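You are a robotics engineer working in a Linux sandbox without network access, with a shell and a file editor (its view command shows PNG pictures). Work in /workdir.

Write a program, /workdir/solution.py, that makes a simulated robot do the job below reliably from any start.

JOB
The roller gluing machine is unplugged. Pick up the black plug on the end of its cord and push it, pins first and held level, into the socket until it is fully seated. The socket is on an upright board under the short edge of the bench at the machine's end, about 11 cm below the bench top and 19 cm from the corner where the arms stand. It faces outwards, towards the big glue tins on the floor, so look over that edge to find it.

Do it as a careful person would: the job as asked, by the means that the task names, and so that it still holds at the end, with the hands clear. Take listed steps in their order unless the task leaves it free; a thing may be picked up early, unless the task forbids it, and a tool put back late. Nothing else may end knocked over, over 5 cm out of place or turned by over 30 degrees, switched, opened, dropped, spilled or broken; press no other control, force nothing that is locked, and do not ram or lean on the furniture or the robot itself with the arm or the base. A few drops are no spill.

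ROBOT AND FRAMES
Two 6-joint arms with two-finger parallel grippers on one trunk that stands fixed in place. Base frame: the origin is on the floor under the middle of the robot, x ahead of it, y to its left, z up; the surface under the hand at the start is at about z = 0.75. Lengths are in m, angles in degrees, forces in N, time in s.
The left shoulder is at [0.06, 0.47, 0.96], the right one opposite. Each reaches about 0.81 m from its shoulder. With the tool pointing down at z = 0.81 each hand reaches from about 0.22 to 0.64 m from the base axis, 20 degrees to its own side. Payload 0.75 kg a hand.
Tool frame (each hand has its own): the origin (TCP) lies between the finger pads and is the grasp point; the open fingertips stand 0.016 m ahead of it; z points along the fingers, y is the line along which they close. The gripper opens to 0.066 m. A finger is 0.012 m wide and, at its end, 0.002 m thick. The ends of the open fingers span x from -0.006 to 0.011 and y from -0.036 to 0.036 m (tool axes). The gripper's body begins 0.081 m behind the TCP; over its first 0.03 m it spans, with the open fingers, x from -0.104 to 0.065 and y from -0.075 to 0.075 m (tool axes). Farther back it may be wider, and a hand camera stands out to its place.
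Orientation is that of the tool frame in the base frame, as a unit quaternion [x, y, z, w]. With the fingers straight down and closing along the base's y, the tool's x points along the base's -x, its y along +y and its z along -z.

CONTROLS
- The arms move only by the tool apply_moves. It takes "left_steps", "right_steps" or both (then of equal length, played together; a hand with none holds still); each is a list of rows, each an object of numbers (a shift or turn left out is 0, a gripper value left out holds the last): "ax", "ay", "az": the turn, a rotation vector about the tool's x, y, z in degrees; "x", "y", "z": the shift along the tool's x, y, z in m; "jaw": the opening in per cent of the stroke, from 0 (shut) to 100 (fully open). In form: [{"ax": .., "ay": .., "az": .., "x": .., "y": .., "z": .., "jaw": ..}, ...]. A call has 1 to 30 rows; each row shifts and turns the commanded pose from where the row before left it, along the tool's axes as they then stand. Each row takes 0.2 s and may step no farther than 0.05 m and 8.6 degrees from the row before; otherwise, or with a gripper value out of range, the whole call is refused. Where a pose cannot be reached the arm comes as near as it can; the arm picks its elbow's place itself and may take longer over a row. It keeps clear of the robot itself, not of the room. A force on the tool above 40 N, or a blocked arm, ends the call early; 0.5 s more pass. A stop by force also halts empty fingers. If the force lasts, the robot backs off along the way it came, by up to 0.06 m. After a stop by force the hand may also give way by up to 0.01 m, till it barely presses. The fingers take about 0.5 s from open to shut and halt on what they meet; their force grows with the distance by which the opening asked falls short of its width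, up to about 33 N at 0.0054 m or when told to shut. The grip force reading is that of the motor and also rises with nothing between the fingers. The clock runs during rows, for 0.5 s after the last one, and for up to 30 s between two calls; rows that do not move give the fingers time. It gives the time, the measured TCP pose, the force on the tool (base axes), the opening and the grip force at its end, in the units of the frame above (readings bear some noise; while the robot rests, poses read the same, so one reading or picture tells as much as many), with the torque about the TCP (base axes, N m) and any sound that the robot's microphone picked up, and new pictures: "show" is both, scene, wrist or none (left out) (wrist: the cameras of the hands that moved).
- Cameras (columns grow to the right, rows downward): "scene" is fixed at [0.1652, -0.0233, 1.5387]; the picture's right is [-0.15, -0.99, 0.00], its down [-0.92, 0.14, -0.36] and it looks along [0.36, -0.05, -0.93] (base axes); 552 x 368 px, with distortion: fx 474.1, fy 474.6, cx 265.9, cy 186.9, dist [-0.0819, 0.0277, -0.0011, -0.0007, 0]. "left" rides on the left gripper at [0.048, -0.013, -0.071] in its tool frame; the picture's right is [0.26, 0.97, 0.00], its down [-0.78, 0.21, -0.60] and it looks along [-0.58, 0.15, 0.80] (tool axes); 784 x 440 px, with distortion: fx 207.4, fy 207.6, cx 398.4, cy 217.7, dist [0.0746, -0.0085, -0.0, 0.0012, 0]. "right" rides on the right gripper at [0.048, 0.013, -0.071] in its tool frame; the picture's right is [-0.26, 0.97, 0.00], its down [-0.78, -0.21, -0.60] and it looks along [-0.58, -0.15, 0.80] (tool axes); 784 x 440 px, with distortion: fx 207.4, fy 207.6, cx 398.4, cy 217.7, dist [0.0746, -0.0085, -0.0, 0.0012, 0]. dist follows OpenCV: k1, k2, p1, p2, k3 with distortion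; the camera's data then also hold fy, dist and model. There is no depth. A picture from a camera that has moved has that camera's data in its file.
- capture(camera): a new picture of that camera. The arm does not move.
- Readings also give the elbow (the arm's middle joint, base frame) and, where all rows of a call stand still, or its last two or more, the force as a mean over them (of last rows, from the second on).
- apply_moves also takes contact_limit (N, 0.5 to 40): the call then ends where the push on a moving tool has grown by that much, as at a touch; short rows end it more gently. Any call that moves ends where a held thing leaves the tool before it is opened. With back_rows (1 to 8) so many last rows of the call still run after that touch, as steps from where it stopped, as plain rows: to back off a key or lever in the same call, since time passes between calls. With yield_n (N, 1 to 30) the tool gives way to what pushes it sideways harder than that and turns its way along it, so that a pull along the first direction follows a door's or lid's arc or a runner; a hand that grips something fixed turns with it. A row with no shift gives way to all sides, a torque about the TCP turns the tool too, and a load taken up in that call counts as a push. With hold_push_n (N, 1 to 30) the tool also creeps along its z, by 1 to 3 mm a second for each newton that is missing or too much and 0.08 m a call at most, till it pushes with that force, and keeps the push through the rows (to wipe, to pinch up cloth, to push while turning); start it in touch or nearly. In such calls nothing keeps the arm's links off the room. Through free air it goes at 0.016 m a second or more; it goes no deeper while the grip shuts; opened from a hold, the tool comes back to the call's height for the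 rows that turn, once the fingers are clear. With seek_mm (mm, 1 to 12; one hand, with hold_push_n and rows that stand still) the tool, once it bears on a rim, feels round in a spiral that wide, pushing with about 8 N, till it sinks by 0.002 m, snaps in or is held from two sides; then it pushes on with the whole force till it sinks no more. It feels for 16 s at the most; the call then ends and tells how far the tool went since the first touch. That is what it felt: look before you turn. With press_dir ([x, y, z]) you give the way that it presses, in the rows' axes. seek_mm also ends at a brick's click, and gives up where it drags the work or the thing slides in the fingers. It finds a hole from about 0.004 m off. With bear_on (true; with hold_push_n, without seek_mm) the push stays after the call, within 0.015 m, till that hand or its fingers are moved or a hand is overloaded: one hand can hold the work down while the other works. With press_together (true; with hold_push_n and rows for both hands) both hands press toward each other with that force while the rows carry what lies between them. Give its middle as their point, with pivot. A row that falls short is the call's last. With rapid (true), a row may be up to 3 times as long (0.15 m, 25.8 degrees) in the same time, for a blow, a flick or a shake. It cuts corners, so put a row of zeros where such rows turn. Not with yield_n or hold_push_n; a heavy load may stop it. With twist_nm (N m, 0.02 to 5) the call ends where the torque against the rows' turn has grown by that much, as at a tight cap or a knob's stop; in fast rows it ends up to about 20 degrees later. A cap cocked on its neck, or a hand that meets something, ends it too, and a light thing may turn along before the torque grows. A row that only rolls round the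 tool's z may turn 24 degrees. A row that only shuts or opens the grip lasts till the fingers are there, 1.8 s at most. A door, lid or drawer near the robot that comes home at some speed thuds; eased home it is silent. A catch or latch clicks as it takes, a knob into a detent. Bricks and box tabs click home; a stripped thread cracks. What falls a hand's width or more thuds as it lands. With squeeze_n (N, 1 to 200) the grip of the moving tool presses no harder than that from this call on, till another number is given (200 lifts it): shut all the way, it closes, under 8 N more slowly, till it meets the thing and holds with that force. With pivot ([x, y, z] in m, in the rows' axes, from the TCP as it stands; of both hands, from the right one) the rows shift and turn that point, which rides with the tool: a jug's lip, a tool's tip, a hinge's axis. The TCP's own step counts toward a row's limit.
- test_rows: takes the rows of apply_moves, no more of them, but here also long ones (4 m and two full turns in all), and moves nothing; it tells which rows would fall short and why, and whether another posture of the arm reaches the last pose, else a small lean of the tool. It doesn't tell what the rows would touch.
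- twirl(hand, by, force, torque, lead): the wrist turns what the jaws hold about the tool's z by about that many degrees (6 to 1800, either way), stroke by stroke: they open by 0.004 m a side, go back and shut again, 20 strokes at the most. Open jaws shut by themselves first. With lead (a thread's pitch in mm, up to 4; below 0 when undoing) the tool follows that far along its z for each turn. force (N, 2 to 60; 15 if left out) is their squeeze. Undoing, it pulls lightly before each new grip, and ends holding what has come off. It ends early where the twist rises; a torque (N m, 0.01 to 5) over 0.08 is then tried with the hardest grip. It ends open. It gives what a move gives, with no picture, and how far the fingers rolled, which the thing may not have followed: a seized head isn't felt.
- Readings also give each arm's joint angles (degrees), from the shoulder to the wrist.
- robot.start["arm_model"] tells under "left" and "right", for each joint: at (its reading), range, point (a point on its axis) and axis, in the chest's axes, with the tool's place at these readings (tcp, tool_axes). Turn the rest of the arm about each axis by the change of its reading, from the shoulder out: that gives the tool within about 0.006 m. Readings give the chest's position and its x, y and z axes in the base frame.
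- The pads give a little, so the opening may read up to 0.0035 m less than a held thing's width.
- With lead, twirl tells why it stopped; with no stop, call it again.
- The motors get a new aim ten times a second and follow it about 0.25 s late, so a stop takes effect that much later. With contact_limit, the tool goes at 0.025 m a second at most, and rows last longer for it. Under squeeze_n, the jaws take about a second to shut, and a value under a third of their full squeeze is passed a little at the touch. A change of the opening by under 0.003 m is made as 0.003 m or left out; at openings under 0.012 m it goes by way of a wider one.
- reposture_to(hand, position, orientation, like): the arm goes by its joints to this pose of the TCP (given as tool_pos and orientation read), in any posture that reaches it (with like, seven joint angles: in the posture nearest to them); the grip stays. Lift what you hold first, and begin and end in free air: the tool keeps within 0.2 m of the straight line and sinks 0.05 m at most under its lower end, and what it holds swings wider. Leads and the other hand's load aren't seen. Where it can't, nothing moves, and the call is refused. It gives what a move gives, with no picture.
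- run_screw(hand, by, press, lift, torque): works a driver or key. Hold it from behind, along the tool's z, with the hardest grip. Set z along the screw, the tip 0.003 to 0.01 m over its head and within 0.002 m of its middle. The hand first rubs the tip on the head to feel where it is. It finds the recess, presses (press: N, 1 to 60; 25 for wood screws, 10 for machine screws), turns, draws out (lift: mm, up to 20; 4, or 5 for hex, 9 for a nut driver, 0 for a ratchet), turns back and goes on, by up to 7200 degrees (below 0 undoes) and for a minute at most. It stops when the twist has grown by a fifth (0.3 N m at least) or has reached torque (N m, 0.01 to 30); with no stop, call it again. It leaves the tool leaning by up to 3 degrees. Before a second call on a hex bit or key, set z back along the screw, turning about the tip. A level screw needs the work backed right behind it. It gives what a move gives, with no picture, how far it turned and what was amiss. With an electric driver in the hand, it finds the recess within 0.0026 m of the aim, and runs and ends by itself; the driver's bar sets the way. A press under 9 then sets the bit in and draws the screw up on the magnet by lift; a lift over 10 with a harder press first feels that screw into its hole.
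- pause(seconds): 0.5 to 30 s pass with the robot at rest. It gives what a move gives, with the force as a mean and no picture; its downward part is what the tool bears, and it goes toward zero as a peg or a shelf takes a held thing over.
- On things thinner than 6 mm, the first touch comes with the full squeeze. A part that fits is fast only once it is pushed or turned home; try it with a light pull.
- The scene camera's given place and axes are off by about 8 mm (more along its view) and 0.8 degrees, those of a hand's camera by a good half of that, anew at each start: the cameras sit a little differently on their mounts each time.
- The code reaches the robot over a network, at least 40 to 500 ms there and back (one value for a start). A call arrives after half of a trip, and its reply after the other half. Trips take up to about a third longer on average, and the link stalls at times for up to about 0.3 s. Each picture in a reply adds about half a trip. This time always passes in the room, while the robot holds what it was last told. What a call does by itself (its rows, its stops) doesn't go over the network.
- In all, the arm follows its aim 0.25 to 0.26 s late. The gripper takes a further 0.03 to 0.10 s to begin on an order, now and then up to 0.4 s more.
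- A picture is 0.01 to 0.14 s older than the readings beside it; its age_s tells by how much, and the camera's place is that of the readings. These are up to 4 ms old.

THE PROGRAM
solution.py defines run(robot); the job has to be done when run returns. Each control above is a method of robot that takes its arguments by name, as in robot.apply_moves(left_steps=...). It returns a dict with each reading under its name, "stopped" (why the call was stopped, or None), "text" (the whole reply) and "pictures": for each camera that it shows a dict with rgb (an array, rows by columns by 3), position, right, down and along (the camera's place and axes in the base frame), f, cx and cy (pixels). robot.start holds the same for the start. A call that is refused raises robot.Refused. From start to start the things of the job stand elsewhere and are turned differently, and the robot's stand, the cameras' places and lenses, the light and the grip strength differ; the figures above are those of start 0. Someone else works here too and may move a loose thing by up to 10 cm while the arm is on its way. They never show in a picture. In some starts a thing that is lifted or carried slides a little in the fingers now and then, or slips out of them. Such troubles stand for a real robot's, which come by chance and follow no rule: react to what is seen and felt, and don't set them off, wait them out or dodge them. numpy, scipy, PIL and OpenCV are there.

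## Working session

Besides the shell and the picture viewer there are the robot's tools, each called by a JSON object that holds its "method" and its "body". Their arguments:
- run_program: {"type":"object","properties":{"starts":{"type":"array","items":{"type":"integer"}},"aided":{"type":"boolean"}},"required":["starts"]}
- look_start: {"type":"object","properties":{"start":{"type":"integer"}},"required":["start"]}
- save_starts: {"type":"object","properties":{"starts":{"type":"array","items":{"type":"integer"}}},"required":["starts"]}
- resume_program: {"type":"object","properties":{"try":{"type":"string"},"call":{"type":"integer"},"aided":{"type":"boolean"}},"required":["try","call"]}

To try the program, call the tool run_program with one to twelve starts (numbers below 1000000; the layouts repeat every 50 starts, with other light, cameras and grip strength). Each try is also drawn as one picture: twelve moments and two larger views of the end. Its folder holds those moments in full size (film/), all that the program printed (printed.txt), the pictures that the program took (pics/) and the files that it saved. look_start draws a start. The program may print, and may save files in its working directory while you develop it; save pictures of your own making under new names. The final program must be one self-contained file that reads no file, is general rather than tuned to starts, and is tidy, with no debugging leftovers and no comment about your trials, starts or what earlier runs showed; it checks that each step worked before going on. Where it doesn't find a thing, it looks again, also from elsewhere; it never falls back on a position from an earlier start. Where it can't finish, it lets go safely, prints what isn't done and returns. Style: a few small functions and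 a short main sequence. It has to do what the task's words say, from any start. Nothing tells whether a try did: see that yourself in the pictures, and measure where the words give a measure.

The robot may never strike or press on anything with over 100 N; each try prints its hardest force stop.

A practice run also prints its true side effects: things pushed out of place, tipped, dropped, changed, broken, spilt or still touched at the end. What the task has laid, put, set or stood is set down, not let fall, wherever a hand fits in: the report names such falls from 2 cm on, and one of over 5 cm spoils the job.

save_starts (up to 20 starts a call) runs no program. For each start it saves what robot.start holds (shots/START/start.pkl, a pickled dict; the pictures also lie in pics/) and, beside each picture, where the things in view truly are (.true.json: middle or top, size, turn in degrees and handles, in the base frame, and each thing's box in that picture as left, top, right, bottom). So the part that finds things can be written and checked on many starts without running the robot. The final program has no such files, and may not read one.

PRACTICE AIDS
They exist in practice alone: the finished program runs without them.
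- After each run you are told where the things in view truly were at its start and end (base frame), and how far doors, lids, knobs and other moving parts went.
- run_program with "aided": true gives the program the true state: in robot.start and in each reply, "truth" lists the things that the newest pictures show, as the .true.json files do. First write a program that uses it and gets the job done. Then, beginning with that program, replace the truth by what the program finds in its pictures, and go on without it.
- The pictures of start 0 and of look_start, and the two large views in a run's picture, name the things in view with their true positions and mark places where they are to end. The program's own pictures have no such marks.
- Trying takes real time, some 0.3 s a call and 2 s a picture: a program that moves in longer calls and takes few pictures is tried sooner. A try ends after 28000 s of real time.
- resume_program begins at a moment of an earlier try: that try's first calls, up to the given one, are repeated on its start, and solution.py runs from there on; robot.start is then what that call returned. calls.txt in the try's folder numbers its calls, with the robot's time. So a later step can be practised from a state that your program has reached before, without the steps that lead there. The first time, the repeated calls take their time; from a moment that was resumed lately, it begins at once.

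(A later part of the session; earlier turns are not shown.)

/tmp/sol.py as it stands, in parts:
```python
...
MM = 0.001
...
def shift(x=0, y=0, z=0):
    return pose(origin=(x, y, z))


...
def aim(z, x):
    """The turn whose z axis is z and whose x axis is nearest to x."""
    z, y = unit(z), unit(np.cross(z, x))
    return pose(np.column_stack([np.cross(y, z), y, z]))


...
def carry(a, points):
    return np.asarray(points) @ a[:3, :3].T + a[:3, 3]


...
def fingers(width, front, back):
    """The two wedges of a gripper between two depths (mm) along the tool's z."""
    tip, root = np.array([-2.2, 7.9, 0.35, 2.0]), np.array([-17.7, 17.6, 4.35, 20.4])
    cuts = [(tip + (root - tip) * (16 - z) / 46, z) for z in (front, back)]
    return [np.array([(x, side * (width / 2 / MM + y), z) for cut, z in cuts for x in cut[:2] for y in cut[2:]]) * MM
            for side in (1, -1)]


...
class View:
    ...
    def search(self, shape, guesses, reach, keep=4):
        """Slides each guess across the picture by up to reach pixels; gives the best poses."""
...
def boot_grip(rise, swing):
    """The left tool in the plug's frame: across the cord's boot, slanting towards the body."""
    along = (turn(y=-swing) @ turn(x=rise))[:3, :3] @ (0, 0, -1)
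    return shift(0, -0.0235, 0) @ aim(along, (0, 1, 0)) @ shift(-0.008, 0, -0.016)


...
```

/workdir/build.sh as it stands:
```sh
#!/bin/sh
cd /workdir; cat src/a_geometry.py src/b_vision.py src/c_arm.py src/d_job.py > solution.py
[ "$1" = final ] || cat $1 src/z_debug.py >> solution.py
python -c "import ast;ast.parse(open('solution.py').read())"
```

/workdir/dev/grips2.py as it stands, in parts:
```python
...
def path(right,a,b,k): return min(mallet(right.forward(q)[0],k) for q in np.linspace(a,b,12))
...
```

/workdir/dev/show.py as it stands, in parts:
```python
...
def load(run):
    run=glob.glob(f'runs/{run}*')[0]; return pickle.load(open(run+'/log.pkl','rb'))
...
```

```bash
cd /workdir && grep -n "TROUBLE\|held\|boot\|^grip" runs/034_start3/debug.txt | cut -c1-160; awk '/start_pins/{f=1} f' runs/034_start3/debug.txt | grep "left p\|tips \[\|force" | sed 's/fetch_and_start>//; s/>go>reach>lead_to//' | head -42 | cut -c1-200
```

```text
12:grip [ 3.3 -4.9  7.2] [-0.2  0.7 -0.7] [41.9 57.2 52.6 12.8 72.1 -0.1] [  35.    30.9  116.1  120.2   33.8 -145.9] False
25:TROUBLE the plug had to be stood up first
48:grip [1.7 7.  9.9] [-0.1  0.  -1. ] [42.9 47.5 69.3  5.6 65.   5.9] [ 45.4  40.9  72.3   0.   66.8 120.3] True
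58:  !! 41 fetch_and_start>pick_up>go>reach>lead_to>drive stopped in row 5 (right hand): the held thing left the tool; the commanded pose is now the measured on
60:TROUBLE the plug was not lifted
81:grip [ 1.7 -5.1  7.4] [-0.1  0.7 -0.7] [44.1 53.2 59.9  4.2 68.6 14.2] [  35.    30.9  116.1  120.2   33.8 -145.9] False
94:TROUBLE the plug had to be stood up first
117:grip [3.3 7.  9.7] [-0.2  0.  -1. ] [40.7 49.6 65.9 11.2 68.3  0.8] [ 45.4  40.9  72.3   0.   66.8 120.3] True
143:   boot [-3.  -1.1  0.9 -0.2 -0.  -0.4]
149:   boot [ 0.6 -0.8 -1.6 -0.2 -1.5 -0.3]
155:   held [-0.8  1.4 -1.2  1.1 -2.2  0.5]
578:TROUBLE the pins did not go into the holes
601:grip [3.3 9.2 9.1] [-0.2 -0.5 -0.8] [  36.6   58.6   51.2   24.7   77.5 -117.4] [ 34.7  35.8  87.8  36.8  51.7 -92.5] True
627:   boot [-5.2 -0.7  2.  -0.1  0.2 -0.2]
634:   boot [-2.8 -1.1  0.8  0.2 -0.4 -0.1]
641:   boot [-1.5 -1.4  0.1  0.  -0.6 -0.2]
647:   held [-0.9  1.6  1.2  1.6 -2.5 -0.8]
1070:TROUBLE the pins did not go into the holes
1093:grip [ 1.7  6.6 10. ] [-0.1 -0.3 -0.9] [  38.    56.9   53.6   19.6   76.7 -114.9] [ 38.5  36.4  83.4  22.7  54.3 -79. ] True
1120:   boot [-1.1 -0.9  0.9 -0.1 -0.6  0.2]
1126:   held [-1.7  0.5  1.2  0.3 -3.3 -0.1]
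  c116 start_pins left p[477.   83.1 846.4] q[ 36.6  32.4  96.5  58.5  21.5 -75.7] lag[-0.2 -0.8 -0.3 -0.6 -0.3  0.1] w9.5 F[ 13.1 -10.1  -9.2] {'stride': 0.02}
  c118 start_pins left p[477.1 105.4 724.7] q[  33.    48.3   93.8   78.9   23.5 -106.7] lag[-0.3  1.6 -1.1 -0.5  0.3  0.2] w9.5 F[-10.1   6.6   6.7] {'stride': 0.015}
   tips [ -1.9 -39.5  62.6   2.1  -1.7   2.3] T62/90
  c120 start_pins left p[475.1  77.  696.4] q[  35.6   54.6   88.3   85.8   23.2 -113.3] lag[ 0.2  1.7 -1.2  0.4 -0.3 -0.5] w9.5 F[-8.9  7.9  8.4] {'stride': 0.015}
   tips [ -3.7 -11.4  32.8   0.3   0.6   0.9] T32/92
  c122 start_pins left p[474.9  61.1 686. ] q[  37.3   57.2   85.3   87.5   21.8 -113.3] lag[ 0.3  1.5 -1.2 -0.4 -0.5  0.5] w9.5 F[-8.4  9.6  8.3] {'stride': 0.015}
   tips [-3.8 -1.6 17.4 -0.7  0.2  0.4] T16/92
  c124 start_pins>line_up left p[474.4  54.8 681.4] q[  38.3   58.1   83.9   86.2   20.4 -111.1] lag[ 0.1  1.6 -1.3 -0.7 -0.3  0.5] w9.5 F[-10.2   8.7   9.4] {'stride': 0.01}
   tips [-3.6  3.3 11.7 -0.1 -0.3  0.2] T10/91
  c126 start_pins>line_up left p[475.3  52.  680.5] q[  38.5   58.5   83.    84.5   20.3 -109.4] lag[ 0.3  1.5 -1.1 -0.7 -0.2  0.8] w9.5 F[-10.5   9.7   9.2] {'stride': 0.01}
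   tips [-3.   4.3  8.6 -0.1 -0.1 -0. ] T8/91
  c128 start_pins>line_up left p[474.6  48.9 681.9] q[  38.8   58.5   82.6   83.3   20.3 -107.9] lag[ 0.2  1.5 -1.3 -1.3 -0.2  1.2] w9.5 F[-9.6  8.9  9.2] {'stride': 0.01}
   tips [-3.3  2.6  5.7 -0.4 -0.3  0. ] T5/91
  c130 start_pins>line_up left p[474.3  47.8 681.2] q[  38.9   58.7   82.4   83.3   20.2 -107.8] lag[ 0.2  1.5 -1.1 -0.3 -0.4  0.1] w9.5 F[-9.1  8.9  9.6] {'stride': 0.01}
   tips [-3.9  3.2  4.7 -0.5 -0.4 -0. ] T4/91
  c132 start_pins>line_up left p[474.8  47.6 681.1] q[  39.    58.6   82.3   83.    19.7 -107.6] lag[ 0.1  1.5 -1.2 -0.1 -0.   0.1] w9.5 F[-8.7  9.1  9.1] {'stride': 0.01}
   tips [-3.4  3.6  4.6 -0.4 -0.1 -0.5] T4/91
  c134 start_pins>line_up left p[474.9  47.1 681.3] q[  39.1   58.7   82.3   83.4   19.8 -107.9] lag[ 0.1  1.5 -1.2 -1.1 -0.1  1.3] w9.5 F[-4.4  5.4  7. ] {'stride': 0.01}
   tips [-2.8  3.   4.2 -0.7 -0.4 -0.6] T3/91
  c136 start_pins>line_up left p[474.8  47.2 681.3] q[  39.1   58.7   82.3   83.3   19.7 -108. ] lag[ 0.   1.5 -1.2 -0.4 -0.   0.6] w9.5 F[-7.7  8.7  8.4] {'stride': 0.01}
   tips [-2.9  3.   4.3 -0.7 -0.2 -0.7] T3/91
  c138 start_pins>line_up left p[474.8  47.2 681.3] q[  39.1   58.7   82.3   83.3   19.7 -108. ] lag[ 0.   1.5 -1.2 -0.4 -0.   0.6] w9.5 F[-7.1  7.5  8.1] {'stride': 0.01}
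   tips [-2.8  2.9  4.3 -0.9 -0.3 -0.8] T3/91
  c140 start_pins>line_up left p[474.8  47.2 681.3] q[  39.1   58.7   82.3   83.3   19.7 -108. ] lag[ 0.   1.5 -1.2 -0.5 -0.   0.6] w9.5 F[-8.1  8.   8.2] {'stride': 0.01}
   tips [-2.9  2.8  4.3 -0.9 -0.2 -0.8] T3/91
  c142 start_pins>line_up left p[474.8  47.2 681.3] q[  39.1   58.7   82.3   83.3   19.7 -108. ] lag[ 0.   1.5 -1.2 -0.4 -0.   0.6] w9.5 F[-8.3  8.2  8.2] {'stride': 0.01}
   tips [-2.8  2.8  4.3 -1.  -0.4 -0.8] T3/91
  c144 start_pins>slide_in>urge>press left p[473.1  43.8 682. ] q[  39.4   58.7   82.2   83.9   19.6 -108.6] lag[ 0.1  1.2 -0.9 -1.1  0.1  1.1] w9.5 F[-0.4  1.9  3. ] {'rest': 2}
   force 3
   tips [-4.4  2.   0.7 -1.2 -0.2 -1.1] T0/91
  c146 start_pins>slide_in>urge>press left p[473.2  43.1 682.2] q[  39.6   58.7   82.1   83.6   19.4 -108.1] lag[ 0.6  1.3 -1.3 -0.2  0.3  0.2] w9.5 F[-10.1  12.4   9.4] {'rest': 2}
   force 5
   tips [-4.7  2.4  0.6 -0.1  0.  -0.9] T0/90
  c148 start_pins>slide_in>urge>press left p[474.1  41.8 683.6] q[  39.5   58.7   81.8   83.2   19.6 -107.8] lag[ 0.9  1.2 -1.3  0.5  0.4  0.3] w9.5 F[-8.9 13.4 10. ] {'rest': 2}
   force 7
   tips [-4.8  2.5  0.6  2.6  1.   0.1] T0/87
  c150 start_pins left p[477.4  57.3 683.7] q[  37.6   58.    83.5   83.9   21.4 -108.6] lag[-0.2 -1.  -0.3  0.1  0.2 -0.2] w9.5 F[ 11.4  -9.3 -13.6] {'stride': 0.01}
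  c151 start_pins left p[479. 102. 725.] q[  32.7   48.9   94.7   90.2   24.7 -118.9] lag[-0.3 -1.  -0.1 -0.1  0.3 -0.2] w9.5 F[ 11.5  -8.  -13.1] {'stride': 0.015}
   tips [ -0.8 -40.2  60.5   2.   -0.7   1.4] T59/89
  c153 start_pins left p[475.5  74.1 696.5] q[  35.4   55.1   89.5   97.4   24.4 -124.5] lag[ 0.   1.6 -1.2 -0.3 -0.   0.1] w9.5 F[-8.3  8.1  9.1] {'stride': 0.015}
   tips [ -3.5 -11.5  32.   -0.    0.2   0.8] T30/90
  c155 start_pins left p[475.6  58.  686.8] q[  37.2   57.6   86.2   97.9   22.9 -123.3] lag[ 0.1  1.5 -1.1 -0.4 -0.3  0.1] w9.5 F[-9.7  9.8  8.7] {'stride': 0.015}
```

```bash
cd /workdir && grep -n "TROUBLE\|held\|boot\|^grip" runs/034_start29/debug.txt | cut -c1-160; awk '/start_pins/{f=1} f' runs/034_start29/debug.txt | grep "left p\|tips \[\|force" | sed 's/fetch_and_start>//; s/>go>reach>lead_to//' | head -76 | cut -c1-200
```

```text
12:grip [0.  9.4 9.4] [ 0.  -0.5 -0.9] [23.5 37.7 88.5  3.7 35.7 -5.1] [  28.7   41.3   77.3   33.1   66.1 -106.3] True
22:  !! 14 fetch_and_start>pick_up>go>reach>lead_to>drive stopped in row 5 (right hand): the held thing left the tool; the commanded pose is now the measured on
25:TROUBLE the plug left the right hand
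46:grip [ 0.   6.7 10.1] [ 0.  -0.3 -0.9] [25.4 46.7 69.2  1.7 58.7 -1.9] [ 32.6  39.9  76.7  22.2  64.2 -97.3] True
76:   boot [-0.1  0.9 -0.9 -1.7 -0.5 -0.5]
82:   held [-0.2  0.6 -2.9  0.8 -0.9 -0.2]
480:TROUBLE the pins did not go into the holes
503:grip [ 3.3 -4.9  7.2] [-0.2  0.7 -0.7] [ 38.   52.9  63.1  14.2  67.7 -14. ] [  27.8   31.4  115.1  111.1   37.1 -142.1] False
514:TROUBLE the plug was not gripped
535:grip [ 3.3 -1.2  9.1] [-0.2  0.5 -0.8] [39.7 61.6 44.4  6.6 88.1 11.4] [  31.4   28.4  108.2   72.6   25.9 -101.6] False
550:TROUBLE the plug was not gripped
571:grip [ 0.  17.4  3.2] [ 0.  -0.7 -0.7] [ 33.7  44.8  76.7  23.   64.8 107.2] [23.1 45.9 76.7 47.6 72.  61.5] True
598:   boot [-1.5  0.9  0.8 -0.6  1.2  0.2]
604:   held [-0.7  0.8 -1.   1.3 -1.8  0.5]
  c62 start_pins left p[548.3  46.8 841.9] q[ 38.3  42.9  80.6  45.9  11.6 -49. ] lag[-0.3 -0.9 -0.5 -3.7 -0.2  3.1] w9.7 F[ 16.1 -10.2 -11.4] {'stride': 0.02}
  c64 start_pins left p[538.5  63.2 728.2] q[ 39.   55.5  86.3 -14.8 -16.5   8.3] lag[-0.3  1.8 -0.1  0.1 -0.2 -0.4] w9.7 F[ 0.9 -2.2  3.9] {'stride': 0.015}
   tips [ 12.3 -45.5  56.2   2.1  -4.7  -4.6] T56/89
  c66 start_pins left p[529.9  40.8 696.4] q[ 39.6  61.7  80.4 -30.  -18.   24.4] lag[-0.1  2.  -1.5 -1.4  0.4  1.2] w9.7 F[-10.7   8.7   9.1] {'stride': 0.015}
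   tips [ -1.6 -13.9  32.4  -0.7  -2.1  -1.2] T32/91
  c68 start_pins left p[531.9  21.3 688.8] q[ 40.6  64.9  74.6 -36.8 -16.2  31.3] lag[-0.3  1.9 -1.2 -2.4  0.3  1.9] w9.7 F[-11.   11.4   8.8] {'stride': 0.015}
   tips [-1.3 -5.8 12.8 -0.8 -0.4 -0.8] T12/92
  c70 start_pins>line_up left p[533.2  16.1 683. ] q[ 40.8  66.3  72.1 -41.7 -14.9  36.4] lag[-0.   1.9 -1.   0.1  0.4 -0.2] w9.7 F[-10.9  11.   10. ] {'stride': 0.01}
   tips [-0.7  0.7  8.  -0.3 -0.3 -0.1] T8/91
  c72 start_pins>line_up left p[532.7  12.2 681.8] q[ 41.3  66.8  71.1 -41.6 -14.1  36.5] lag[-0.1  1.8 -0.7 -0.2  0.1  0. ] w9.7 F[-9.2 12.6 10.6] {'stride': 0.01}
   tips [-1.   1.6  4.5 -0.3 -0.5 -0.2] T4/91
  c74 start_pins>line_up left p[532.4  10.9 681.1] q[ 41.4  67.   70.8 -41.4 -14.   36.4] lag[-0.1  1.7 -0.9 -0.5  0.4  0.3] w9.7 F[-9.4 11.9 10.3] {'stride': 0.01}
   tips [-1.5  2.3  3.  -0.3 -0.3 -0.2] T3/91
  c76 start_pins>line_up left p[532.1  11.  680.3] q[ 41.5  67.   70.7 -41.6 -13.3  36.6] lag[-0.1  1.8 -1.  -0.9  0.2  0.8] w9.7 F[-9.2 10.5  8.7] {'stride': 0.01}
   tips [-1.5  3.5  3.8  0.1 -0.6 -0.2] T3/90
  c78 start_pins>line_up left p[532.5  10.4 680.2] q[ 41.6  67.1  70.4 -42.  -13.2  37. ] lag[-0.1  1.6 -0.7  0.1  0.  -0.3] w9.7 F[-9.4 11.2 11.3] {'stride': 0.01}
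   tips [-1.1  3.8  3.2  0.1 -0.5 -0.2] T3/90
  c80 start_pins>line_up left p[531.8   9.8 679.9] q[ 41.7  67.1  70.5 -41.3 -13.1  36.5] lag[-0.3 -0.8 -0.7 -0.8 -0.   0.4] w9.7 F[  3.1  -3.4 -12.4] {'stride': 0.01}
   tips [-1.5  3.8  2.5  0.1 -0.7 -0.1] T2/90
  c82 start_pins>line_up left p[531.5   9.5 680. ] q[ 41.7  67.1  70.4 -42.  -13.2  36.8] lag[-0.2 -1.  -0.7  0.3  0.  -0.3] w9.7 F[-0.7 -1.  -8.5] {'stride': 0.01}
   tips [-2.1  3.8  2.2  0.2 -0.3 -0.2] T2/90
  c84 start_pins>line_up left p[532.2   8.4 682.4] q[ 41.7  67.   70.4 -41.7 -13.2  36.7] lag[-0.3 -1.  -0.6 -0.3  0.   0.2] w9.7 F[  3.2  -3.4 -12.6] {'stride': 0.01}
   tips [-1.3  1.4  1.2 -0.  -0.6 -0.3] T1/90
  c86 start_pins>line_up left p[532.9   6.5 681.8] q[ 41.8  67.4  69.8 -41.7 -13.3  36.6] lag[-0.1  1.6 -0.6 -0.3  0.1  0.3] w9.7 F[-6.9  9.8  9.5] {'stride': 0.01}
   tips [-0.7  1.7 -1.  -0.2 -0.5 -0.4] T-1/91
  c88 start_pins>slide_in>urge>press left p[533.1   6.  682.1] q[ 41.8  67.4  69.6 -41.4 -13.2  36.5] lag[ 0.3  1.3 -0.6 -0.3 -0.2  0. ] w9.7 F[-4.5 10.2  6.8] {'rest': 2}
   force 3
   tips [-0.5  1.4 -1.3 -0.2 -0.6 -0.4] T-2/91
  c90 start_pins>slide_in>urge>press left p[533.2   6.1 682. ] q[ 41.8  67.4  69.7 -41.  -13.3  36.4] lag[ 0.8  1.9 -0.5 -0.7  0.1  0.2] w9.7 F[-2.1  8.2  9.9] {'rest': 2}
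   force 5
   tips [-0.4  1.5 -1.2 -0.3 -0.7 -0.3] T-2/91
  c92 start_pins>slide_in>urge>press left p[533.    6.1 682.1] q[ 41.8  67.4  69.7 -41.5 -13.2  36.9] lag[ 1.   2.1 -0.6 -1.5 -0.1  0.7] w9.7 F[-0.7  8.9  9.4] {'rest': 2}
   force 7
   tips [-0.4  1.5 -1.1 -0.1 -1.1  0.1] T-2/90
  c94 start_pins left p[534.4  21.5 683.3] q[ 40.4  65.8  72.8 -43.7 -14.5  37.4] lag[-0.3 -1.2  0.3  1.1 -0.2 -1.1] w9.7 F[ 10.6 -12.7 -16.7] {'stride': 0.01}
  c95 start_pins left p[532.9  66.6 723.5] q[ 36.   56.   86.  -45.7 -19.9  36.1] lag[-0.5 -1.   0.2 -0.3 -0.2 -0.1] w9.7 F[ 12.1 -10.8 -14.4] {'stride': 0.015}
   tips [ -1.9 -40.1  59.2  -0.1  -0.4   0.4] T59/91
  c97 start_pins left p[531.5  36.6 697.9] q[ 38.7  62.1  78.4 -44.1 -18.   36. ] lag[-0.3  1.8 -1.1 -1.   0.6  0.7] w9.7 F[-9.7 10.9 10.2] {'stride': 0.015}
   tips [ -1.9 -13.7  29.4   1.3  -2.2   1.1] T29/89
  c99 start_pins left p[532.3  23.3 686.9] q[ 39.3  65.5  74.3 -45.1 -19.3  36.2] lag[-0.2  1.9 -1.1 -0.1 -0.  -0.1] w9.7 F[-10.   10.1  10.3] {'stride': 0.015}
   tips [-2.1 -3.4 15.  -0.3 -1.   0.2] T14/91
  c101 start_pins>line_up left p[533.1  17.5 680.4] q[ 39.6  67.2  71.9 -47.2 -18.6  38.1] lag[-0.2  1.7 -0.9 -0.8  0.3  0.4] w9.7 F[-11.4  11.7   9.8] {'stride': 0.01}
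   tips [-1.5  3.4 10.   0.1 -0.7  0.2] T9/90
  c103 start_pins>line_up left p[533.6  14.3 680.7] q[ 39.9  67.5  71.1 -47.2 -18.3  38.1] lag[-0.3  1.6 -0.9 -2.   0.3  1.7] w9.7 F[-11.5  10.5  10.4] {'stride': 0.01}
   tips [-0.9  3.   6.5 -0.  -0.5 -0.1] T6/90
  c105 start_pins>line_up left p[533.9  12.4 681.9] q[ 40.   67.6  70.8 -47.1 -18.4  38. ] lag[-0.1  1.5 -0.8 -0.5  0.5  0.4] w9.7 F[-7.   9.2  9.4] {'stride': 0.01}
   tips [-0.3  1.5  4.4 -0.4 -0.8 -0.3] T4/90
  c107 start_pins>line_up left p[533.7  11.  682.7] q[ 40.2  67.5  70.6 -47.6 -17.9  38.6] lag[-0.1  1.6 -0.7  0.3  0.3 -0.6] w9.7 F[-10.8  10.6   9.3] {'stride': 0.01}
   tips [-0.4  1.   3.  -0.3 -1.  -0.4] T2/90
  c109 start_pins>line_up left p[533.4   9.4 683.2] q[ 40.4  67.5  70.5 -46.8 -17.7  38. ] lag[-0.2  1.7 -0.7 -0.4  0.  -0.1] w9.7 F[-4.4  7.1  7.3] {'stride': 0.01}
   tips [-0.8  0.5  1.6 -0.5 -0.9 -0.4] T1/90
  c111 start_pins>line_up left p[532.9   8.1 682. ] q[ 40.5  67.8  70.1 -47.  -17.8  38.2] lag[-0.1  1.7 -0.9 -0.5  0.6  0.2] w9.7 F[-10.5  12.   10.4] {'stride': 0.01}
   tips [-1.   1.7  0.2 -0.4 -0.9 -0.4] T0/90
  c113 start_pins>slide_in>urge>press left p[531.5   7.5 681.2] q[ 40.5  67.8  70.1 -48.2 -17.6  38.9] lag[ 0.3  1.3 -0.7  0.7  0.1 -0.6] w9.7 F[-7.7  9.6  7.5] {'rest': 2}
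   force 3
   tips [-2.6  2.8  0.   0.  -1.1 -0.4] T0/90
  c115 start_pins>slide_in>urge>press left p[531.4   7.4 681.2] q[ 40.6  67.8  70.1 -48.2 -17.6  38.9] lag[ 0.5  1.2 -0.9 -0.2 -0.2 -0. ] w9.7 F[-7.  10.4  7. ] {'rest': 2}
   force 5
   tips [-2.8  2.8 -0.  -0.1 -0.8 -0.4] T0/90
  c117 start_pins>slide_in>urge>press left p[528.3   4.6 681.1] q[ 40.9  67.8  70.  -49.  -17.5  39.4] lag[ 0.5  1.1 -1.1  0.5 -0.4 -0.3] w9.5 F[-7.3 11.9  5.8] {'rest': 2}
   force 7
   tips [-5.8  5.7  0.2  4.6 -3.4  1.6] T0/84
  c119 start_pins left p[534.9  22.3 683.9] q[ 37.9  67.3  72.6 -50.4 -23.5  38. ] lag[-0.4 -1.1  0.1 -0.2 -0.2 -0.1] w9.5 F[ 11.2 -11.8 -17. ] {'stride': 0.01}
  c120 start_pins left p[533.5  68.5 722.6] q[ 32.8  58.6  85.5 -51.7 -31.3  34.9] lag[-0.5 -1.   0.1 -0.  -0.1 -0.5] w9.5 F[ 12.3  -9.9 -15.7] {'stride': 0.015}
   tips [ -2.5 -37.9  61.7   2.8  -3.5   2. ] T61/86
  c122 start_pins left p[536.5  40.3 695.6] q[ 34.2  66.6  76.2 -51.7 -34.   34.3] lag[-0.   1.5 -0.6 -0.1 -0.  -0.2] w9.5 F[-11.6   8.1  10.2] {'stride': 0.015}
   tips [  0.3 -12.7  29.5   0.4  -0.5   0.5] T30/89
  c124 start_pins left p[538.7  23.6 696.6] q[ 35.5  68.3  72.4 -52.1 -33.   35.5] lag[ 0.   1.7 -0.9  0.4  0.5 -0.5] w9.5 F[-12.3  11.7  10.3] {'stride': 0.015}
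   tips [  2.1 -13.3  12.7  -0.    0.3  -0.3] T13/90
  c126 start_pins>line_up left p[538.6  11.5 696.7] q[ 37.4  68.5  70.8 -49.3 -29.2  34.3] lag[-0.1  1.5 -0.7  0.1  0.7 -0.1] w9.5 F[-12.2  11.1  10.4] {'stride': 0.01}
   tips [  3.8 -12.3   2.1   1.2  -1.1  -0.8] T2/88
  c128 start_pins>line_up left p[536.7   8.2 694.5] q[ 38.1  68.5  70.5 -49.  -27.3  34.4] lag[ 0.   1.5 -1.2  0.3  0.7 -0.1] w9.5 F[-9.5  9.4  7.6] {'stride': 0.01}
   tips [ 2.6 -9.7 -0.   2.2 -1.7 -0.8] T0/87
  c130 start_pins>line_up left p[537.    8.1 694.4] q[ 38.1  68.5  70.4 -48.6 -27.3  34.1] lag[ 0.2  1.4 -1.1  0.3  0.8  0. ] w9.5 F[-10.5  11.    8.9] {'stride': 0.01}
   tips [ 2.9 -9.4 -0.1  2.3 -2.  -0.7] T0/87
  c132 start_pins>line_up left p[537.2   8.  694.3] q[ 38.3  68.5  70.5 -48.  -26.9  33.8] lag[ 0.2  1.5 -1.1 -0.5  0.5  0.4] w9.5 F[-7.3 10.   6.9] {'stride': 0.01}
```

```bash
cd /workdir && cat dev/edge2.py | head -40; cat > dev/lags.py <<'EOF'
import re,glob,numpy as np
np.set_printoptions(precision=2,suppress=True,linewidth=200)
for d in sorted(glob.glob('runs/03[1-4]_start*')+glob.glob('runs/029_start*')):
    rows=[]
    for l in open(d+'/debug.txt'):
        if ('start_pins>go' in l or 'bring_to' in l) and 'left p' in l and "'stride': 0.015" in l:
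            rows.append(np.array(re.search(r'lag\[([^]]*)\]',l).group(1).split(),float))
    if len(rows)>2: print(d[5:], np.median(rows[1:3],0))
EOF
python dev/lags.py
```

```text
exec(open('dev/edge.py').read().split('for g in')[0])
def plugpts(depth):
    P=np.vstack([box(-0.016,0.016,-0.018,0.018,-0.012,0.012),box(-0.018,0.018,-0.014,0.014,-0.008,0.008),box(-0.005,0.005,-0.036,-0.02,-0.005,0.005),box(-0.003,0.003,-0.07,-0.036,-0.003,0.003)])
    return cKDTree(P+(0,0,0.031-depth))
errs=[np.zeros(6),np.array((-5,-6,0,4,-3.5,-1)),np.array((2,-8,0,2,-3,-1)),np.array((4,3,0,-1,1,2))]
for g in ((50,30),(46,35),(42,40)):
    G=boot_grip(*g)
    for xt in ((0,0,1),(0,0.5,1),(0,1,1),(0,1,0.5)):
        R=aim(G[:3,2],xt); phi=between(aim(G[:3,2],(0,0,1)),R)[5]; T=R@shift(0.002,0,-0.016)
        E=[moved(np.eye(4),e*(MM,MM,MM,1,1,1)) for e in errs]
        print(g,xt,'phi %.0f'%phi,'push',np.array([gap(shift(z=0.024)@e@T,shut)[0] for e in E]),*[f'| look+{k}: bench {np.array([gap(shift(z=0.027+k*MM)@e@T,opened)[0] for e in E])} plug {np.array([plugpts(0.008)[0:1] if 0 else plugpts(0.008).query(carry(shift(z=0.035+k*MM)@e@T,opened[0]))[0].min()*1000 for e in E])}' for k in (10,18)])
029_start12 [-0.1   0.45 -0.15  1.2  -0.05 -1.65]
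029_start16 [ 0.1   0.45  0.2   0.5  -0.45 -0.9 ]
029_start17 [ 0.2   0.75 -0.2   2.15  0.   -2.1 ]
029_start18 [ 0.15  1.5  -0.55  0.1  -0.75  0.55]
029_start19 [ 0.    1.65 -0.55  0.25  0.    0.4 ]
029_start20 [ 0.05  0.75 -0.55 -0.1  -0.25 -0.15]
029_start21 [ 0.    0.5  -0.55  0.   -0.2  -0.3 ]
029_start22 [-0.05  0.55 -0.55  0.1   0.   -0.5 ]
031_start0 [ 0.3   0.9  -0.75  1.15  0.05 -0.8 ]
031_start24 [ 0.05  1.25 -0.2  -0.5  -0.15  1.2 ]
031_start25 [ 0.45  0.8  -0.55  2.1  -0.35 -1.7 ]
031_start26 [ 0.2   0.5  -0.55  1.05 -0.55 -1.15]
031_start27 [ 0.1   0.75 -0.45  0.9  -0.25 -0.85]
031_start29 [ 0.    0.5  -0.6  -1.1  -0.45  0.85]
031_start59 [ 0.1   0.55 -0.65 -1.2  -0.2   1.  ]
031_start9 [ 0.15  0.65 -0.5   0.65 -0.25 -0.9 ]
032_start0 [ 0.05  0.7  -0.45 -0.25 -0.3  -0.1 ]
032_start24 [-0.15  0.6  -0.45  0.4  -0.1  -0.85]
032_start26 [ 0.    0.55 -0.65  0.35 -0.3  -0.6 ]
032_start27 [ 0.05  0.6  -0.4   0.1  -0.15 -0.2 ]
032_start29 [ 0.15  0.65 -0.35  1.45  0.35 -1.85]
032_start9 [ 0.2   0.35 -0.2   0.65 -0.4  -0.95]
033_start1 [ 0.1   0.4  -0.45  0.1  -0.3  -0.4 ]
033_start10 [ 0.1   0.75 -0.3   1.65 -0.2  -2.  ]
033_start13 [ 0.05  0.8  -0.7   1.6  -0.35 -1.85]
033_start28 [ 0.    0.25 -0.05  0.95  0.05 -1.1 ]
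033_start29 [-0.05  0.2   0.05  1.35  0.05 -1.65]
033_start4 [ 0.1   1.3  -0.15  0.55 -0.6  -0.65]
033_start5 [ 0.1   0.45 -0.05  1.15 -0.45 -1.65]
033_start9 [ 0.1   0.45 -0.05  2.75 -0.1  -3.3 ]
034_start109 [ 0.2   0.9  -0.45  3.3  -0.3  -3.5 ]
034_start29 [-0.2   1.95 -1.35 -1.9   0.35  1.55]
034_start3 [ 0.25  1.6  -1.2   0.   -0.4   0.  ]
034_start54 [ 0.45  1.6  -0.4   0.8  -0.2  -0.05]
034_start60 [ 0.25  0.7  -0.25  0.65 -0.35 -0.65]
034_start63 [ 0.05  0.6  -0.35  0.9  -0.3  -1.35]
034_start78 [ 0.    0.6  -0.35  1.2  -0.2  -1.45]
034_start79 [-0.1   0.45  0.    4.95 -0.2  -5.35]
```

```bash
cd /workdir && python - <<'EOF'
import pickle
L=pickle.load(open('runs/034_start29/log.pkl','rb'))
r=L[12]['reply']; print(r.keys()); print(r['text'][:1500])
EOF
grep -h '!!' runs/034_start29/debug.txt | head -3 | cut -c1-400; grep "left p" runs/034_start29/debug.txt | head -12 | cut -c1-200;  grep "left p" runs/033_start29/debug.txt | head -4 | cut -c1-200; sed -n 10,18p runs/034_start29/calls.txt | cut -c1-300
```

```text
dict_keys(['stopped', 'text', 'time_s', 'left_tool_pos', 'left_orientation', 'left_force', 'left_mean force', 'left_wrist_torque', 'left_width', 'left_grip_force', 'left_joint angles', 'left_elbow', 'right_tool_pos', 'right_orientation', 'right_force', 'right_mean force', 'right_wrist_torque', 'right_width', 'right_grip_force', 'right_joint angles', 'right_elbow', "left joints allow a turn about the tool's z of", 'chest position', 'chest axes', 'truth'])
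time_s: 63.5
left_tool_pos: [0.4495, 0.1637, 0.7522]
left_orientation: [0.692, -0.426, 0.236, 0.533]
left_force: [-8.2, 4.0, 8.0]
left_mean force: [-8.37, 3.78, 8.03]
left_wrist_torque: [-0.25, 0.07, -0.29]
left_width: 0.066
left_grip_force: 0.1
left_joint angles: [16.0, 56.3, 0.0, 93.9, 87.6, 69.8, 65.9]
left_elbow: [0.3319, 0.3919, 1.077]
right_tool_pos: [0.3285, -0.4505, 1.0058]
right_orientation: [-0.002, 1.0, 0.007, 0.016]
right_force: [15.3, 2.4, 3.1]
right_mean force: [15.04, 2.34, 2.59]
right_wrist_torque: [0.12, -0.34, 0.01]
right_width: 0.0655
right_grip_force: 0.0
right_joint angles: [3.7, -17.1, 0.0, 118.4, 0.7, 76.8, 3.2]
right_elbow: [0.0289, -0.472, 1.2642]
left joints allow a turn about the tool's z of: [240.0, -100.0]
chest position: [-0.0, -0.0001, 0.9602]
chest axes: [[1.0, 0.0, 0.0], [0.0, 1.0, 0.0], [0.0, 0.0, 1.0]]
  !! 14 fetch_and_start>pick_up>go>reach>lead_to>drive stopped in row 5 (right hand): the held thing left the tool; the commanded pose is now the measured one None []
  !! 351 press_home>push>grip>drive stopped in row 1 (left hand): the force on the tool passed its limit at 50 N (the readings are from after the stop); the commanded pose is now the measured one None []
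  !! 357 press_home>push>press>drive stopped in row 3 (left hand): the force on the tool passed its limit at 46 N (the readings are from after the stop); the commanded pose is now the measured one None []
  c2 find_socket>go>reach>lead_to left p[448.9 168.1 745. ] q[15.5 57.  94.1 87.4 69.4 66.2] lag[-0.6  0.8 -0.1 -0.4 -0.8  0.3] w66.0 F[ 3.  -0.1  4.5] {'jaw': 100}
  c16 fetch_and_start>clear_hands>go>reach>lead_to left p[454.9 215.1 759.5] q[ 9.  54.4 97.3 83.6 72.7 64.2] lag[-0.6 -0.7  0.2 -0.6 -0.6 -0.1] w66.0 F[ 11.1  -3.4 -13.8] {'stride': 0.01}
  c17 fetch_and_start>clear_hands>go>reach>lead_to left p[456.3 217.1 927.6] q[  8.6  29.8 103.5  79.6  76.3  82. ] lag[-0.2 -0.7 -0.1 -0.9 -0.9  0.5] w66.0 F[14.8 -3.3 -8.2] {'stride': 0.02}
  c18 fetch_and_start>clear_hands>grip left p[456.1 217.7 928.5] q[  8.5  29.6 103.6  79.6  76.4  82. ] lag[-0.1 -0.6 -0.2 -0.9 -0.9  0.6] w30.0 F[14.8 -2.4 -8. ] {'jaw': 45, 'rest': 2}
  c19 fetch_and_start>clear_hands>go>reach>lead_to left p[463.5 266.  948.2] q[  1.7  27.  104.2  76.9  80.9  82.1] lag[-0.3 -0.8  0.2 -1.  -0.8  0.2] w30.0 F[11.6 -0.6 -7.8] {'stride': 0.015}
  c20 fetch_and_start>clear_hands>reach>lead_to left p[ 457.8  269.  1037.3] q[  1.2  14.6 104.6  77.8  81.   81.6] lag[ 0.2 -0.6 -0.3 -0.9 -0.9  0.4] w30.0 F[16.1 -0.8 -1.8] 
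  c21 fetch_and_start>clear_hands>reach>lead_to left p[ 331.1  450.4 1005.2] q[  2.7 -17.  118.5   2.   76.    2.2] lag[ 1.5  0.3 -0.4 -2.   0.3  1.8] w30.0 F[12.8  0.4  4.3] 
  c26 fetch_and_start>find_socket>go>reach>lead_to left p[448.5 164.7 752.5] q[15.9 56.3 93.9 87.  70.  65.8] lag[-0.3  1.7 -0.6 -0.  -1.   0.7] w66.0 F[-10.5   5.4   8.6] {'jaw': 100}
  c45 fetch_and_start>hand_over>go>reach>lead_to left p[436.2 -27.7 862.4] q[ 40.4  45.6  74.9  69.8  46.  130.6] lag[ 0.  -0.7 -1.5 -1.2 -0.3  1.8] w66.0 F[ 0.5  0.8 -8.9] {'stride': 0.04, 'jaw': 100
  c47 fetch_and_start>hand_over>go>reach>lead_to left p[443.4 -52.6 846.1] q[ 41.8  50.4  73.3  84.3  42.3 117.9] lag[-0.2  2.1 -1.5 -0.3  0.2  0.8] w66.0 F[-11.7  13.    5.6] {'stride': 0.0225, 'jaw'
  c49 fetch_and_start>hand_over>go>reach>lead_to left p[443.2 -73.5 832.2] q[ 43.4  54.7  67.8  84.5  41.4 120.1] lag[-0.2  2.1 -1.5 -0.7 -0.   1.3] w30.0 F[-13.1  14.7   5.8] {'stride': 0.01, 'jaw': 
  c51 fetch_and_start>hand_over>go>reach>lead_to left p[441.3 -89.4 820.5] q[ 45.3  57.1  65.2  85.5  38.  119.5] lag[-0.2  2.1 -1.6 -0.9 -0.2  1.1] w30.0 F[-8.7 11.6  6.6] {'stride': 0.01}
  c2 find_socket>go>reach>lead_to left p[448.6 168.2 745.2] q[15.5 56.9 94.3 87.5 69.2 66.2] lag[-0.6  1.  -0.3 -0.5 -0.6  0.4] w66.0 F[ 3.1 -0.1  4.5] {'jaw': 100}
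  c17 fetch_and_start>hand_over>go>reach>lead_to left p[441.5 -33.1 874.5] q[ 40.6  45.5  72.6  68.2  46.2 132.7] lag[ 0.  -1.8 -0.7 -0.5 -0.2  0.2] w66.0 F[ 1.7  1.  -8.1] {'stride': 0.04, 'jaw': 100
  c19 fetch_and_start>hand_over>go>reach>lead_to left p[453.2 -49.5 843. ] q[ 40.3  52.6  71.7  88.2  45.3 105.7] lag[-0.4  1.1 -0.7  0.5  0.1 -0.6] w66.0 F[-13.6  11.8   7. ] {'stride': 0.0225, 'jaw'
  c21 fetch_and_start>hand_over>go>reach>lead_to left p[448.  -73.1 827.7] q[43.3 55.4 70.7 96.8 40.6 97.7] lag[-0.1  1.1 -0.7  0.7  0.  -1. ] w30.0 F[-11.4  13.1   7.1] {'stride': 0.01, 'jaw': 45}
10 21.4 s apply_moves
11 22.5 s apply_moves
12 24.3 s apply_moves
13 26.4 s apply_moves
14 29.1 s apply_moves
15 32.9 s apply_moves
16 35.0 s apply_moves
17 37.7 s apply_moves
18 39.3 s apply_moves
```

```bash
cd /workdir && awk '/TROUBLE/{n++} n>=4' runs/034_start29/debug.txt | awk '/start_pins/{f=1} f' | grep "left p\|tips \[\|tips 0\|force \|finger \|!!" | sed 's/fetch_and_start>//; s/>go>reach>lead_to//' | tail -56 | head -48 | cut -c1-190
```

```text
   tips [-1.2  0.8 -1.5  0.1  0.4  0.1] T-2/91
  c330 start_pins>slide_in>urge>press left p[533.4   1.3 683.3] q[  42.6   67.3   67.2  122.2    8.5 -125.4] lag[ 0.7  1.8 -0.4 -1.8 -0.3  1.7] w9.7 F[-2.2  9.3 11.3] {'rest': 2}
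   force 5
   tips [-0.4  0.4 -3.6 -0.1 -0.1 -0.3] T-4/91
  c332 start_pins>slide_in>urge>press left p[532.9   0.1 683.2] q[  42.7   67.4   67.   122.3    8.2 -125.3] lag[ 1.1  2.  -0.4 -0.5 -0.1  0.4] w9.7 F[-2.6 12.7 13.8] {'rest': 2}
   force 7
   tips [-0.3  0.5 -4.6 -0.3 -0.7 -0.5] T-5/91
  c334 start_pins>slide_in>urge>press left p[532.8  -0.9 683.1] q[  42.8   67.5   66.7  121.5    8.  -124.6] lag[ 1.4  2.2 -0.3 -0.1  0.3 -0.2] w9.7 F[-2.  13.9 14.8] {'rest': 2}
   force 9
   tips [-0.2  0.5 -5.5 -0.1 -1.1 -0.4] T-6/91
  c336 start_pins>slide_in>urge>press left p[532.6  -2.2 683.3] q[  43.    67.6   66.7  124.9    7.9 -128.4] lag[ 1.6  2.3 -0.5 -4.   0.4  3.8] w9.7 F[ 0.5 11.6 14.6] {'rest': 2}
   force 11
   tips [ 0.2  0.5 -6.6  0.1 -1.9 -0.5] T-7/90
  c338 start_pins>slide_in>urge>press left p[532.1  -4.2 684.2] q[  42.8   67.8   66.4  122.3    9.2 -127.2] lag[ 2.1  2.2 -0.2  0.7  1.1 -0.4] w9.7 F[-2.6 17.6 18. ] {'rest': 2}
   force 13
   tips [ 0.5  0.5 -7.8  1.8 -4.1 -0.2] T-8/89
  c340 start_pins>slide_in>urge>press left p[533.   -4.9 684.7] q[  41.9   68.3   66.3  121.    12.7 -128.4] lag[ 2.1  1.7 -0.2 -0.2  1.   0.5] w9.5 F[-3.9 19.2 16.6] {'rest': 2}
   force 15
   tips [ 0.7  0.5 -8.3  2.4 -3.8 -0.2] T-9/88
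  c342 start_pins>slide_in>urge>press left p[533.5  -4.8 684.9] q[  41.3   68.6   66.3  121.6   15.  -131. ] lag[ 2.7  1.3 -0.6 -2.   1.4  2.1] w9.6 F[ 0.5 17.9 11.1] {'rest': 2}
   force 18
   tips [ 0.6  0.6 -8.4  3.1 -3.4 -0.1] T-9/88
  c344 press_home>relax left p[533.6  -4.2 684.7] q[  41.2   68.6   66.4  121.5   15.3 -130.7] lag[ 0.  -0.9  0.1  0.1 -0.5 -0.3] w9.6 F[  6.1  -6.6 -12.8] {'rest': 1}
  c345 press_home>grip left p[534.   -4.5 685.3] q[  41.2   68.6   66.4  122.2   15.3 -131.4] lag[-0.  -0.9  0.1 -0.6 -0.5  0.4] w29.6 F[  8.2  -8.6 -13.3] {'jaw': 45, 'rest': 2}
  c346 press_home left p[520.1  34.  700.9] q[  38.4   61.    79.   121.2   19.  -132.9] lag[-0.3 -0.9  0.2  0.2 -0.2 -0.3] w29.6 F[ 11.5 -10.9 -14.8] {'stride': 0.01}
  c347 press_home left p[528.7  39.6 663.2] q[  39.7   66.    73.2  117.2   10.4 -147.2] lag[-0.2  1.7 -0.5 -1.2 -0.6  0.4] w65.6 F[-6.6  8.3 11.5] {'jaw': 100}
   tips 0.69 [ -0.7   0.7 -10.1   0.1  -0.2   0.7] T-9/90
  c349 press_home left p[536.1  16.5 667.9] q[  41.7   68.2   67.6  120.6    7.4 -150. ] lag[-0.1  1.7 -0.7 -1.6 -0.4  1.8] w65.6 F[-3.6  8.1 12.1] {'stride': 0.01}
   tips 0.74 [-0.5  0.7 -9.4  0.2 -0.4  1.1] T-9/90
  !! 351 press_home>push>grip>drive stopped in row 1 (left hand): the force on the tool passed its limit at 50 N (the readings are from after the stop); the commanded pose is now the measure
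  c351 press_home>push>grip left p[510.8   8.2 646.9] q[  43.7   69.7   68.2  117.1    7.2 -146. ] lag[0. 0. 0. 0. 0. 0.] w6.1 F[-11.6  11.6  14.8] {'jaw': 0, 'rest': 2}
  c352 press_home>push left p[512.1   7.7 647. ] q[  44.5   69.7   67.6  121.9    4.1 -148.4] lag[-1.6  0.  -1.9 -3.6 -1.   2.3] w4.3 F[-19.1  14.7  24.2] {'stride': 0.01}
  c353 press_home>push left p[512.2   7.6 647. ] q[  44.5   69.7   67.4  117.6    4.  -144.5] lag[-1.8 -0.  -1.7  0.7 -1.1 -1.6] w4.2 F[-20.1  13.4  25. ] {'stride': 0.01}
  c354 press_home>push left p[512.2   7.5 646.9] q[  44.6   69.7   67.3  115.6    3.6 -142.5] lag[-1.9 -0.  -1.6  2.7 -0.9 -3.6] w4.2 F[-20.6  12.8  22.5] {'stride': 0.01}
  c355 press_home>push left p[512.2   7.5 646.9] q[  44.6   69.7   67.3  116.1    3.7 -143.1] lag[-1.9 -0.  -1.6  2.2 -0.9 -3. ] w4.2 F[-19.1  11.7  23.9] {'stride': 0.01}
  c356 press_home>push left p[512.2   7.5 646.9] q[  44.6   69.7   67.3  116.1    3.7 -143.1] lag[-1.9 -0.  -1.6  2.2 -0.9 -3. ] w4.2 F[-19.4  11.8  23.1] {'stride': 0.01}
   finger [-16.8   7.2  32.2   3.1  -0.4   2.2]
  !! 357 press_home>push>press>drive stopped in row 3 (left hand): the force on the tool passed its limit at 46 N (the readings are from after the stop); the commanded pose is now the measur
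  c357 press_home>push>press left p[511.6   6.7 646.9] q[  45.2   69.7   67.   116.5    2.  -141.8] lag[0. 0. 0. 0. 0. 0.] w4.9 F[-18.5  19.6  28.3] {'rest': 2}
   finger 6 [-17.2   7.3  31.7   3.4  -2.1   2.5]
  c358 press_home>push>relax left p[511.5   6.7 647.1] q[  45.2   69.6   67.   110.8    1.8 -136.2] lag[-0.1 -0.9  0.2  5.7 -0.1 -5.6] w5.1 F[-1.9  0.4 -4.9] {'rest': 1}
  c359 press_home>push left p[507.3  37.1 646.8] q[  43.2   66.1   73.8  110.6    2.9 -137.5] lag[-0.2 -2.   0.4 -0.3  0.   0.6] w5.5 F[  3.2  -6.6 -19.8] {'stride': 0.01}
  !! 360 press_home>push>grip>drive None thud []
  c360 press_home>push>grip left p[507.4  37.1 648.3] q[  43.1   65.9   74.1  112.8    3.  -139.6] lag[-0.1 -1.8  0.2 -2.5 -0.1  2.8] w65.8 F[  2.6  -5.7 -15.8] {'jaw': 100, 'rest': 2}
   tips 0.05 [-0.2  0.1 -9.2  0.1 -0.  -0.1] T49/139
  c362 press_home>inspect left p[508.4  49.7 650.9] q[  42.1   64.4   76.4  108.8    3.4 -136.8] lag[-0.3 -1.8  0.7  3.6  0.2 -3.2] w65.8 F[  4.   -6.9 -17.4] 
   tips 0.05 [ -0.   -0.  -20.7  -0.   -0.1   0.2] T49/139
  c364 press_home>inspect left p[509.5  62.5 655. ] q[  40.9   62.8   79.1  113.4    4.3 -142.4] lag[-0.2 -1.9  0.6 -1.4 -0.2  1.7] w65.8 F[  5.3  -7.4 -17.3] 
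```

```bash
cd /workdir && cat dev/edge.py | head -30; cat > dev/sweep.py <<'EOF'
import sys,numpy as np
sys.path.insert(0,'/tmp'); from sol import *
from scipy.spatial import cKDTree
np.set_printoptions(precision=1,suppress=True,linewidth=200)
def fill(P,n=4000):
    rng=np.random.default_rng(0); w=rng.dirichlet(np.full(len(P),0.15),n); return np.vstack([P,w@P])
def sdf(p):  # plug body, own frame
    q=np.abs(p)-np.array([12,14,6])*MM; return np.linalg.norm(np.maximum(q,0),axis=1)+np.minimum(q.max(1),0)-0.006
def sdb(p):
    return np.hypot(np.hypot(p[:,0],p[:,2])-0,np.maximum(0,np.abs(p[:,1]+0.04)-0.02))-0.0055
for g in ((50,30),(46,35),(42,40)):
    G=boot_grip(*g); T=aim(G[:3,2],(0,1,1))@shift(0.002,0,-0.016)
    print(g,'closing axis',T[:3,1])
    for k in (6,10,14,18,22):
        out=[]
        for w in (66,56,46,36,26,16,6):
            P=carry(shift(z=0.012+k*MM)@T,np.vstack([fill(f) for f in fingers(w*MM,16,-30)]))
            out.append(min(sdf(P).min(),sdb(P).min())/MM)
        print('  gap',k,np.array(out))
EOF
./build.sh final; cp solution.py /tmp/sol.py; ./build.sh; python dev/sweep.py
```

```text
import sys; sys.argv=sys.argv[:1]; __name__='x'
exec(open('dev/hand.py').read()); exec(open('src/d_job.py').read())
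np.set_printoptions(precision=0,suppress=True,linewidth=200)
def gap(T,H):   # T tool in socket frame
    P=carry(T,H[0])/MM; up=-P[:,1]; out=P[:,2]
    slab=np.where((out<0)&(up<110)&(up>60),np.maximum(out,np.maximum(up-110,60-up)),np.hypot(np.maximum(out,0),np.maximum(np.maximum(up-110,60-up),0)))
    board=np.where(up<70,out+9.5,99); d=np.minimum(slab,board); d[H[0][:,2]>-0.02]=99
    return d.min(),H[1][d.argmin()]
shut,opened,boot=hand('left',0.0),hand('left',0.033),hand('left',0.005)
for g in ((50,30),(46,35),(42,40)):
    G=boot_grip(*g); print(g,'boot at 8 mm depth',gap(shift(z=0.023)@G,boot),'jaw45',gap(shift(z=0.023)@G,hand('left',0.015)))
    for phi in (0,15,30,45,60,90):
        for sgn in (1,):
            R=aim(G[:3,2],(0,0,1)); Rb=aim(G[:3,2],(0,1,0)); full=between(R,Rb)[5]
            T=R@turn(z=np.sign(full)*phi)@shift(0.002,0,-0.016)
            print('   phi',phi,'of',round(full),'push %.0f %s'%gap(shift(z=0.024)@T,shut),'| tilted %.0f %s'%gap(shift(z=0.024)@T@turn(x=4,y=-3.5),shut),'| look %.0f %s'%gap(shift(z=0.037)@T,opened))
print()
for g,f in (((42,40),(-5,-6.4,26.6,3.3,-3.4,-1.2)),((42,40),(-7.7,-4.6,25.3,3.7,-2.7,-.2)),((42,40),(-3.3,-11.3,29.2,3.1,-3.4,-1.3)),((42,40),(-7.9,-11.1,27.4,3.8,-2.9,-1.1)),((42,40),(2.2,-14.9,24.4,2.1,-3,-1.4)),((46,35),(5.2,-8.6,24.5,-1.2,-.1,-1.2)),((42,40),(1.1,-3.1,21.7,.5,.4,.8))):
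    G=boot_grip(*g); T=moved(np.eye(4),np.array(f)*(MM,MM,MM,1,1,1))@aim(G[:3,2],(0,0,1))@shift(0.002,0,-0.016)
    print(g,f,gap(T,shut))
(50, 30) closing axis [ 0.9 -0.2  0.2]
  gap 6 [14.   9.7  6.   3.3  2.7  3.5  4.7]
  gap 10 [15.2 11.5  8.5  6.8  6.6  7.5  8.7]
  gap 14 [17.  13.9 11.6 10.5 10.5 11.5 12.7]
  gap 18 [19.4 16.8 15.  14.3 14.5 15.5 16.7]
  gap 22 [22.1 20.  18.6 18.2 18.5 19.5 20.7]
(46, 35) closing axis [ 0.9 -0.3  0.3]
  gap 6 [12.7  8.5  4.7  2.2  1.8  3.   4.4]
  gap 10 [13.6 10.   7.2  5.7  5.7  7.   8.4]
  gap 14 [15.3 12.3 10.2  9.4  9.7 11.  12.4]
  gap 18 [17.5 15.1 13.6 13.2 13.7 15.  16.4]
  gap 22 [20.1 18.2 17.2 17.1 17.7 19.  20.4]
(42, 40) closing axis [ 0.9 -0.3  0.3]
  gap 6 [11.3  7.1  3.4  1.   0.9  2.5  4.2]
  gap 10 [11.9  8.3  5.6  4.5  4.8  6.5  8.2]
  gap 14 [13.3 10.5  8.7  8.2  8.8 10.5 12.2]
  gap 18 [15.4 13.2 12.1 12.  12.8 14.5 16.2]
  gap 22 [17.9 16.3 15.7 15.8 16.8 18.5 20.2]
```

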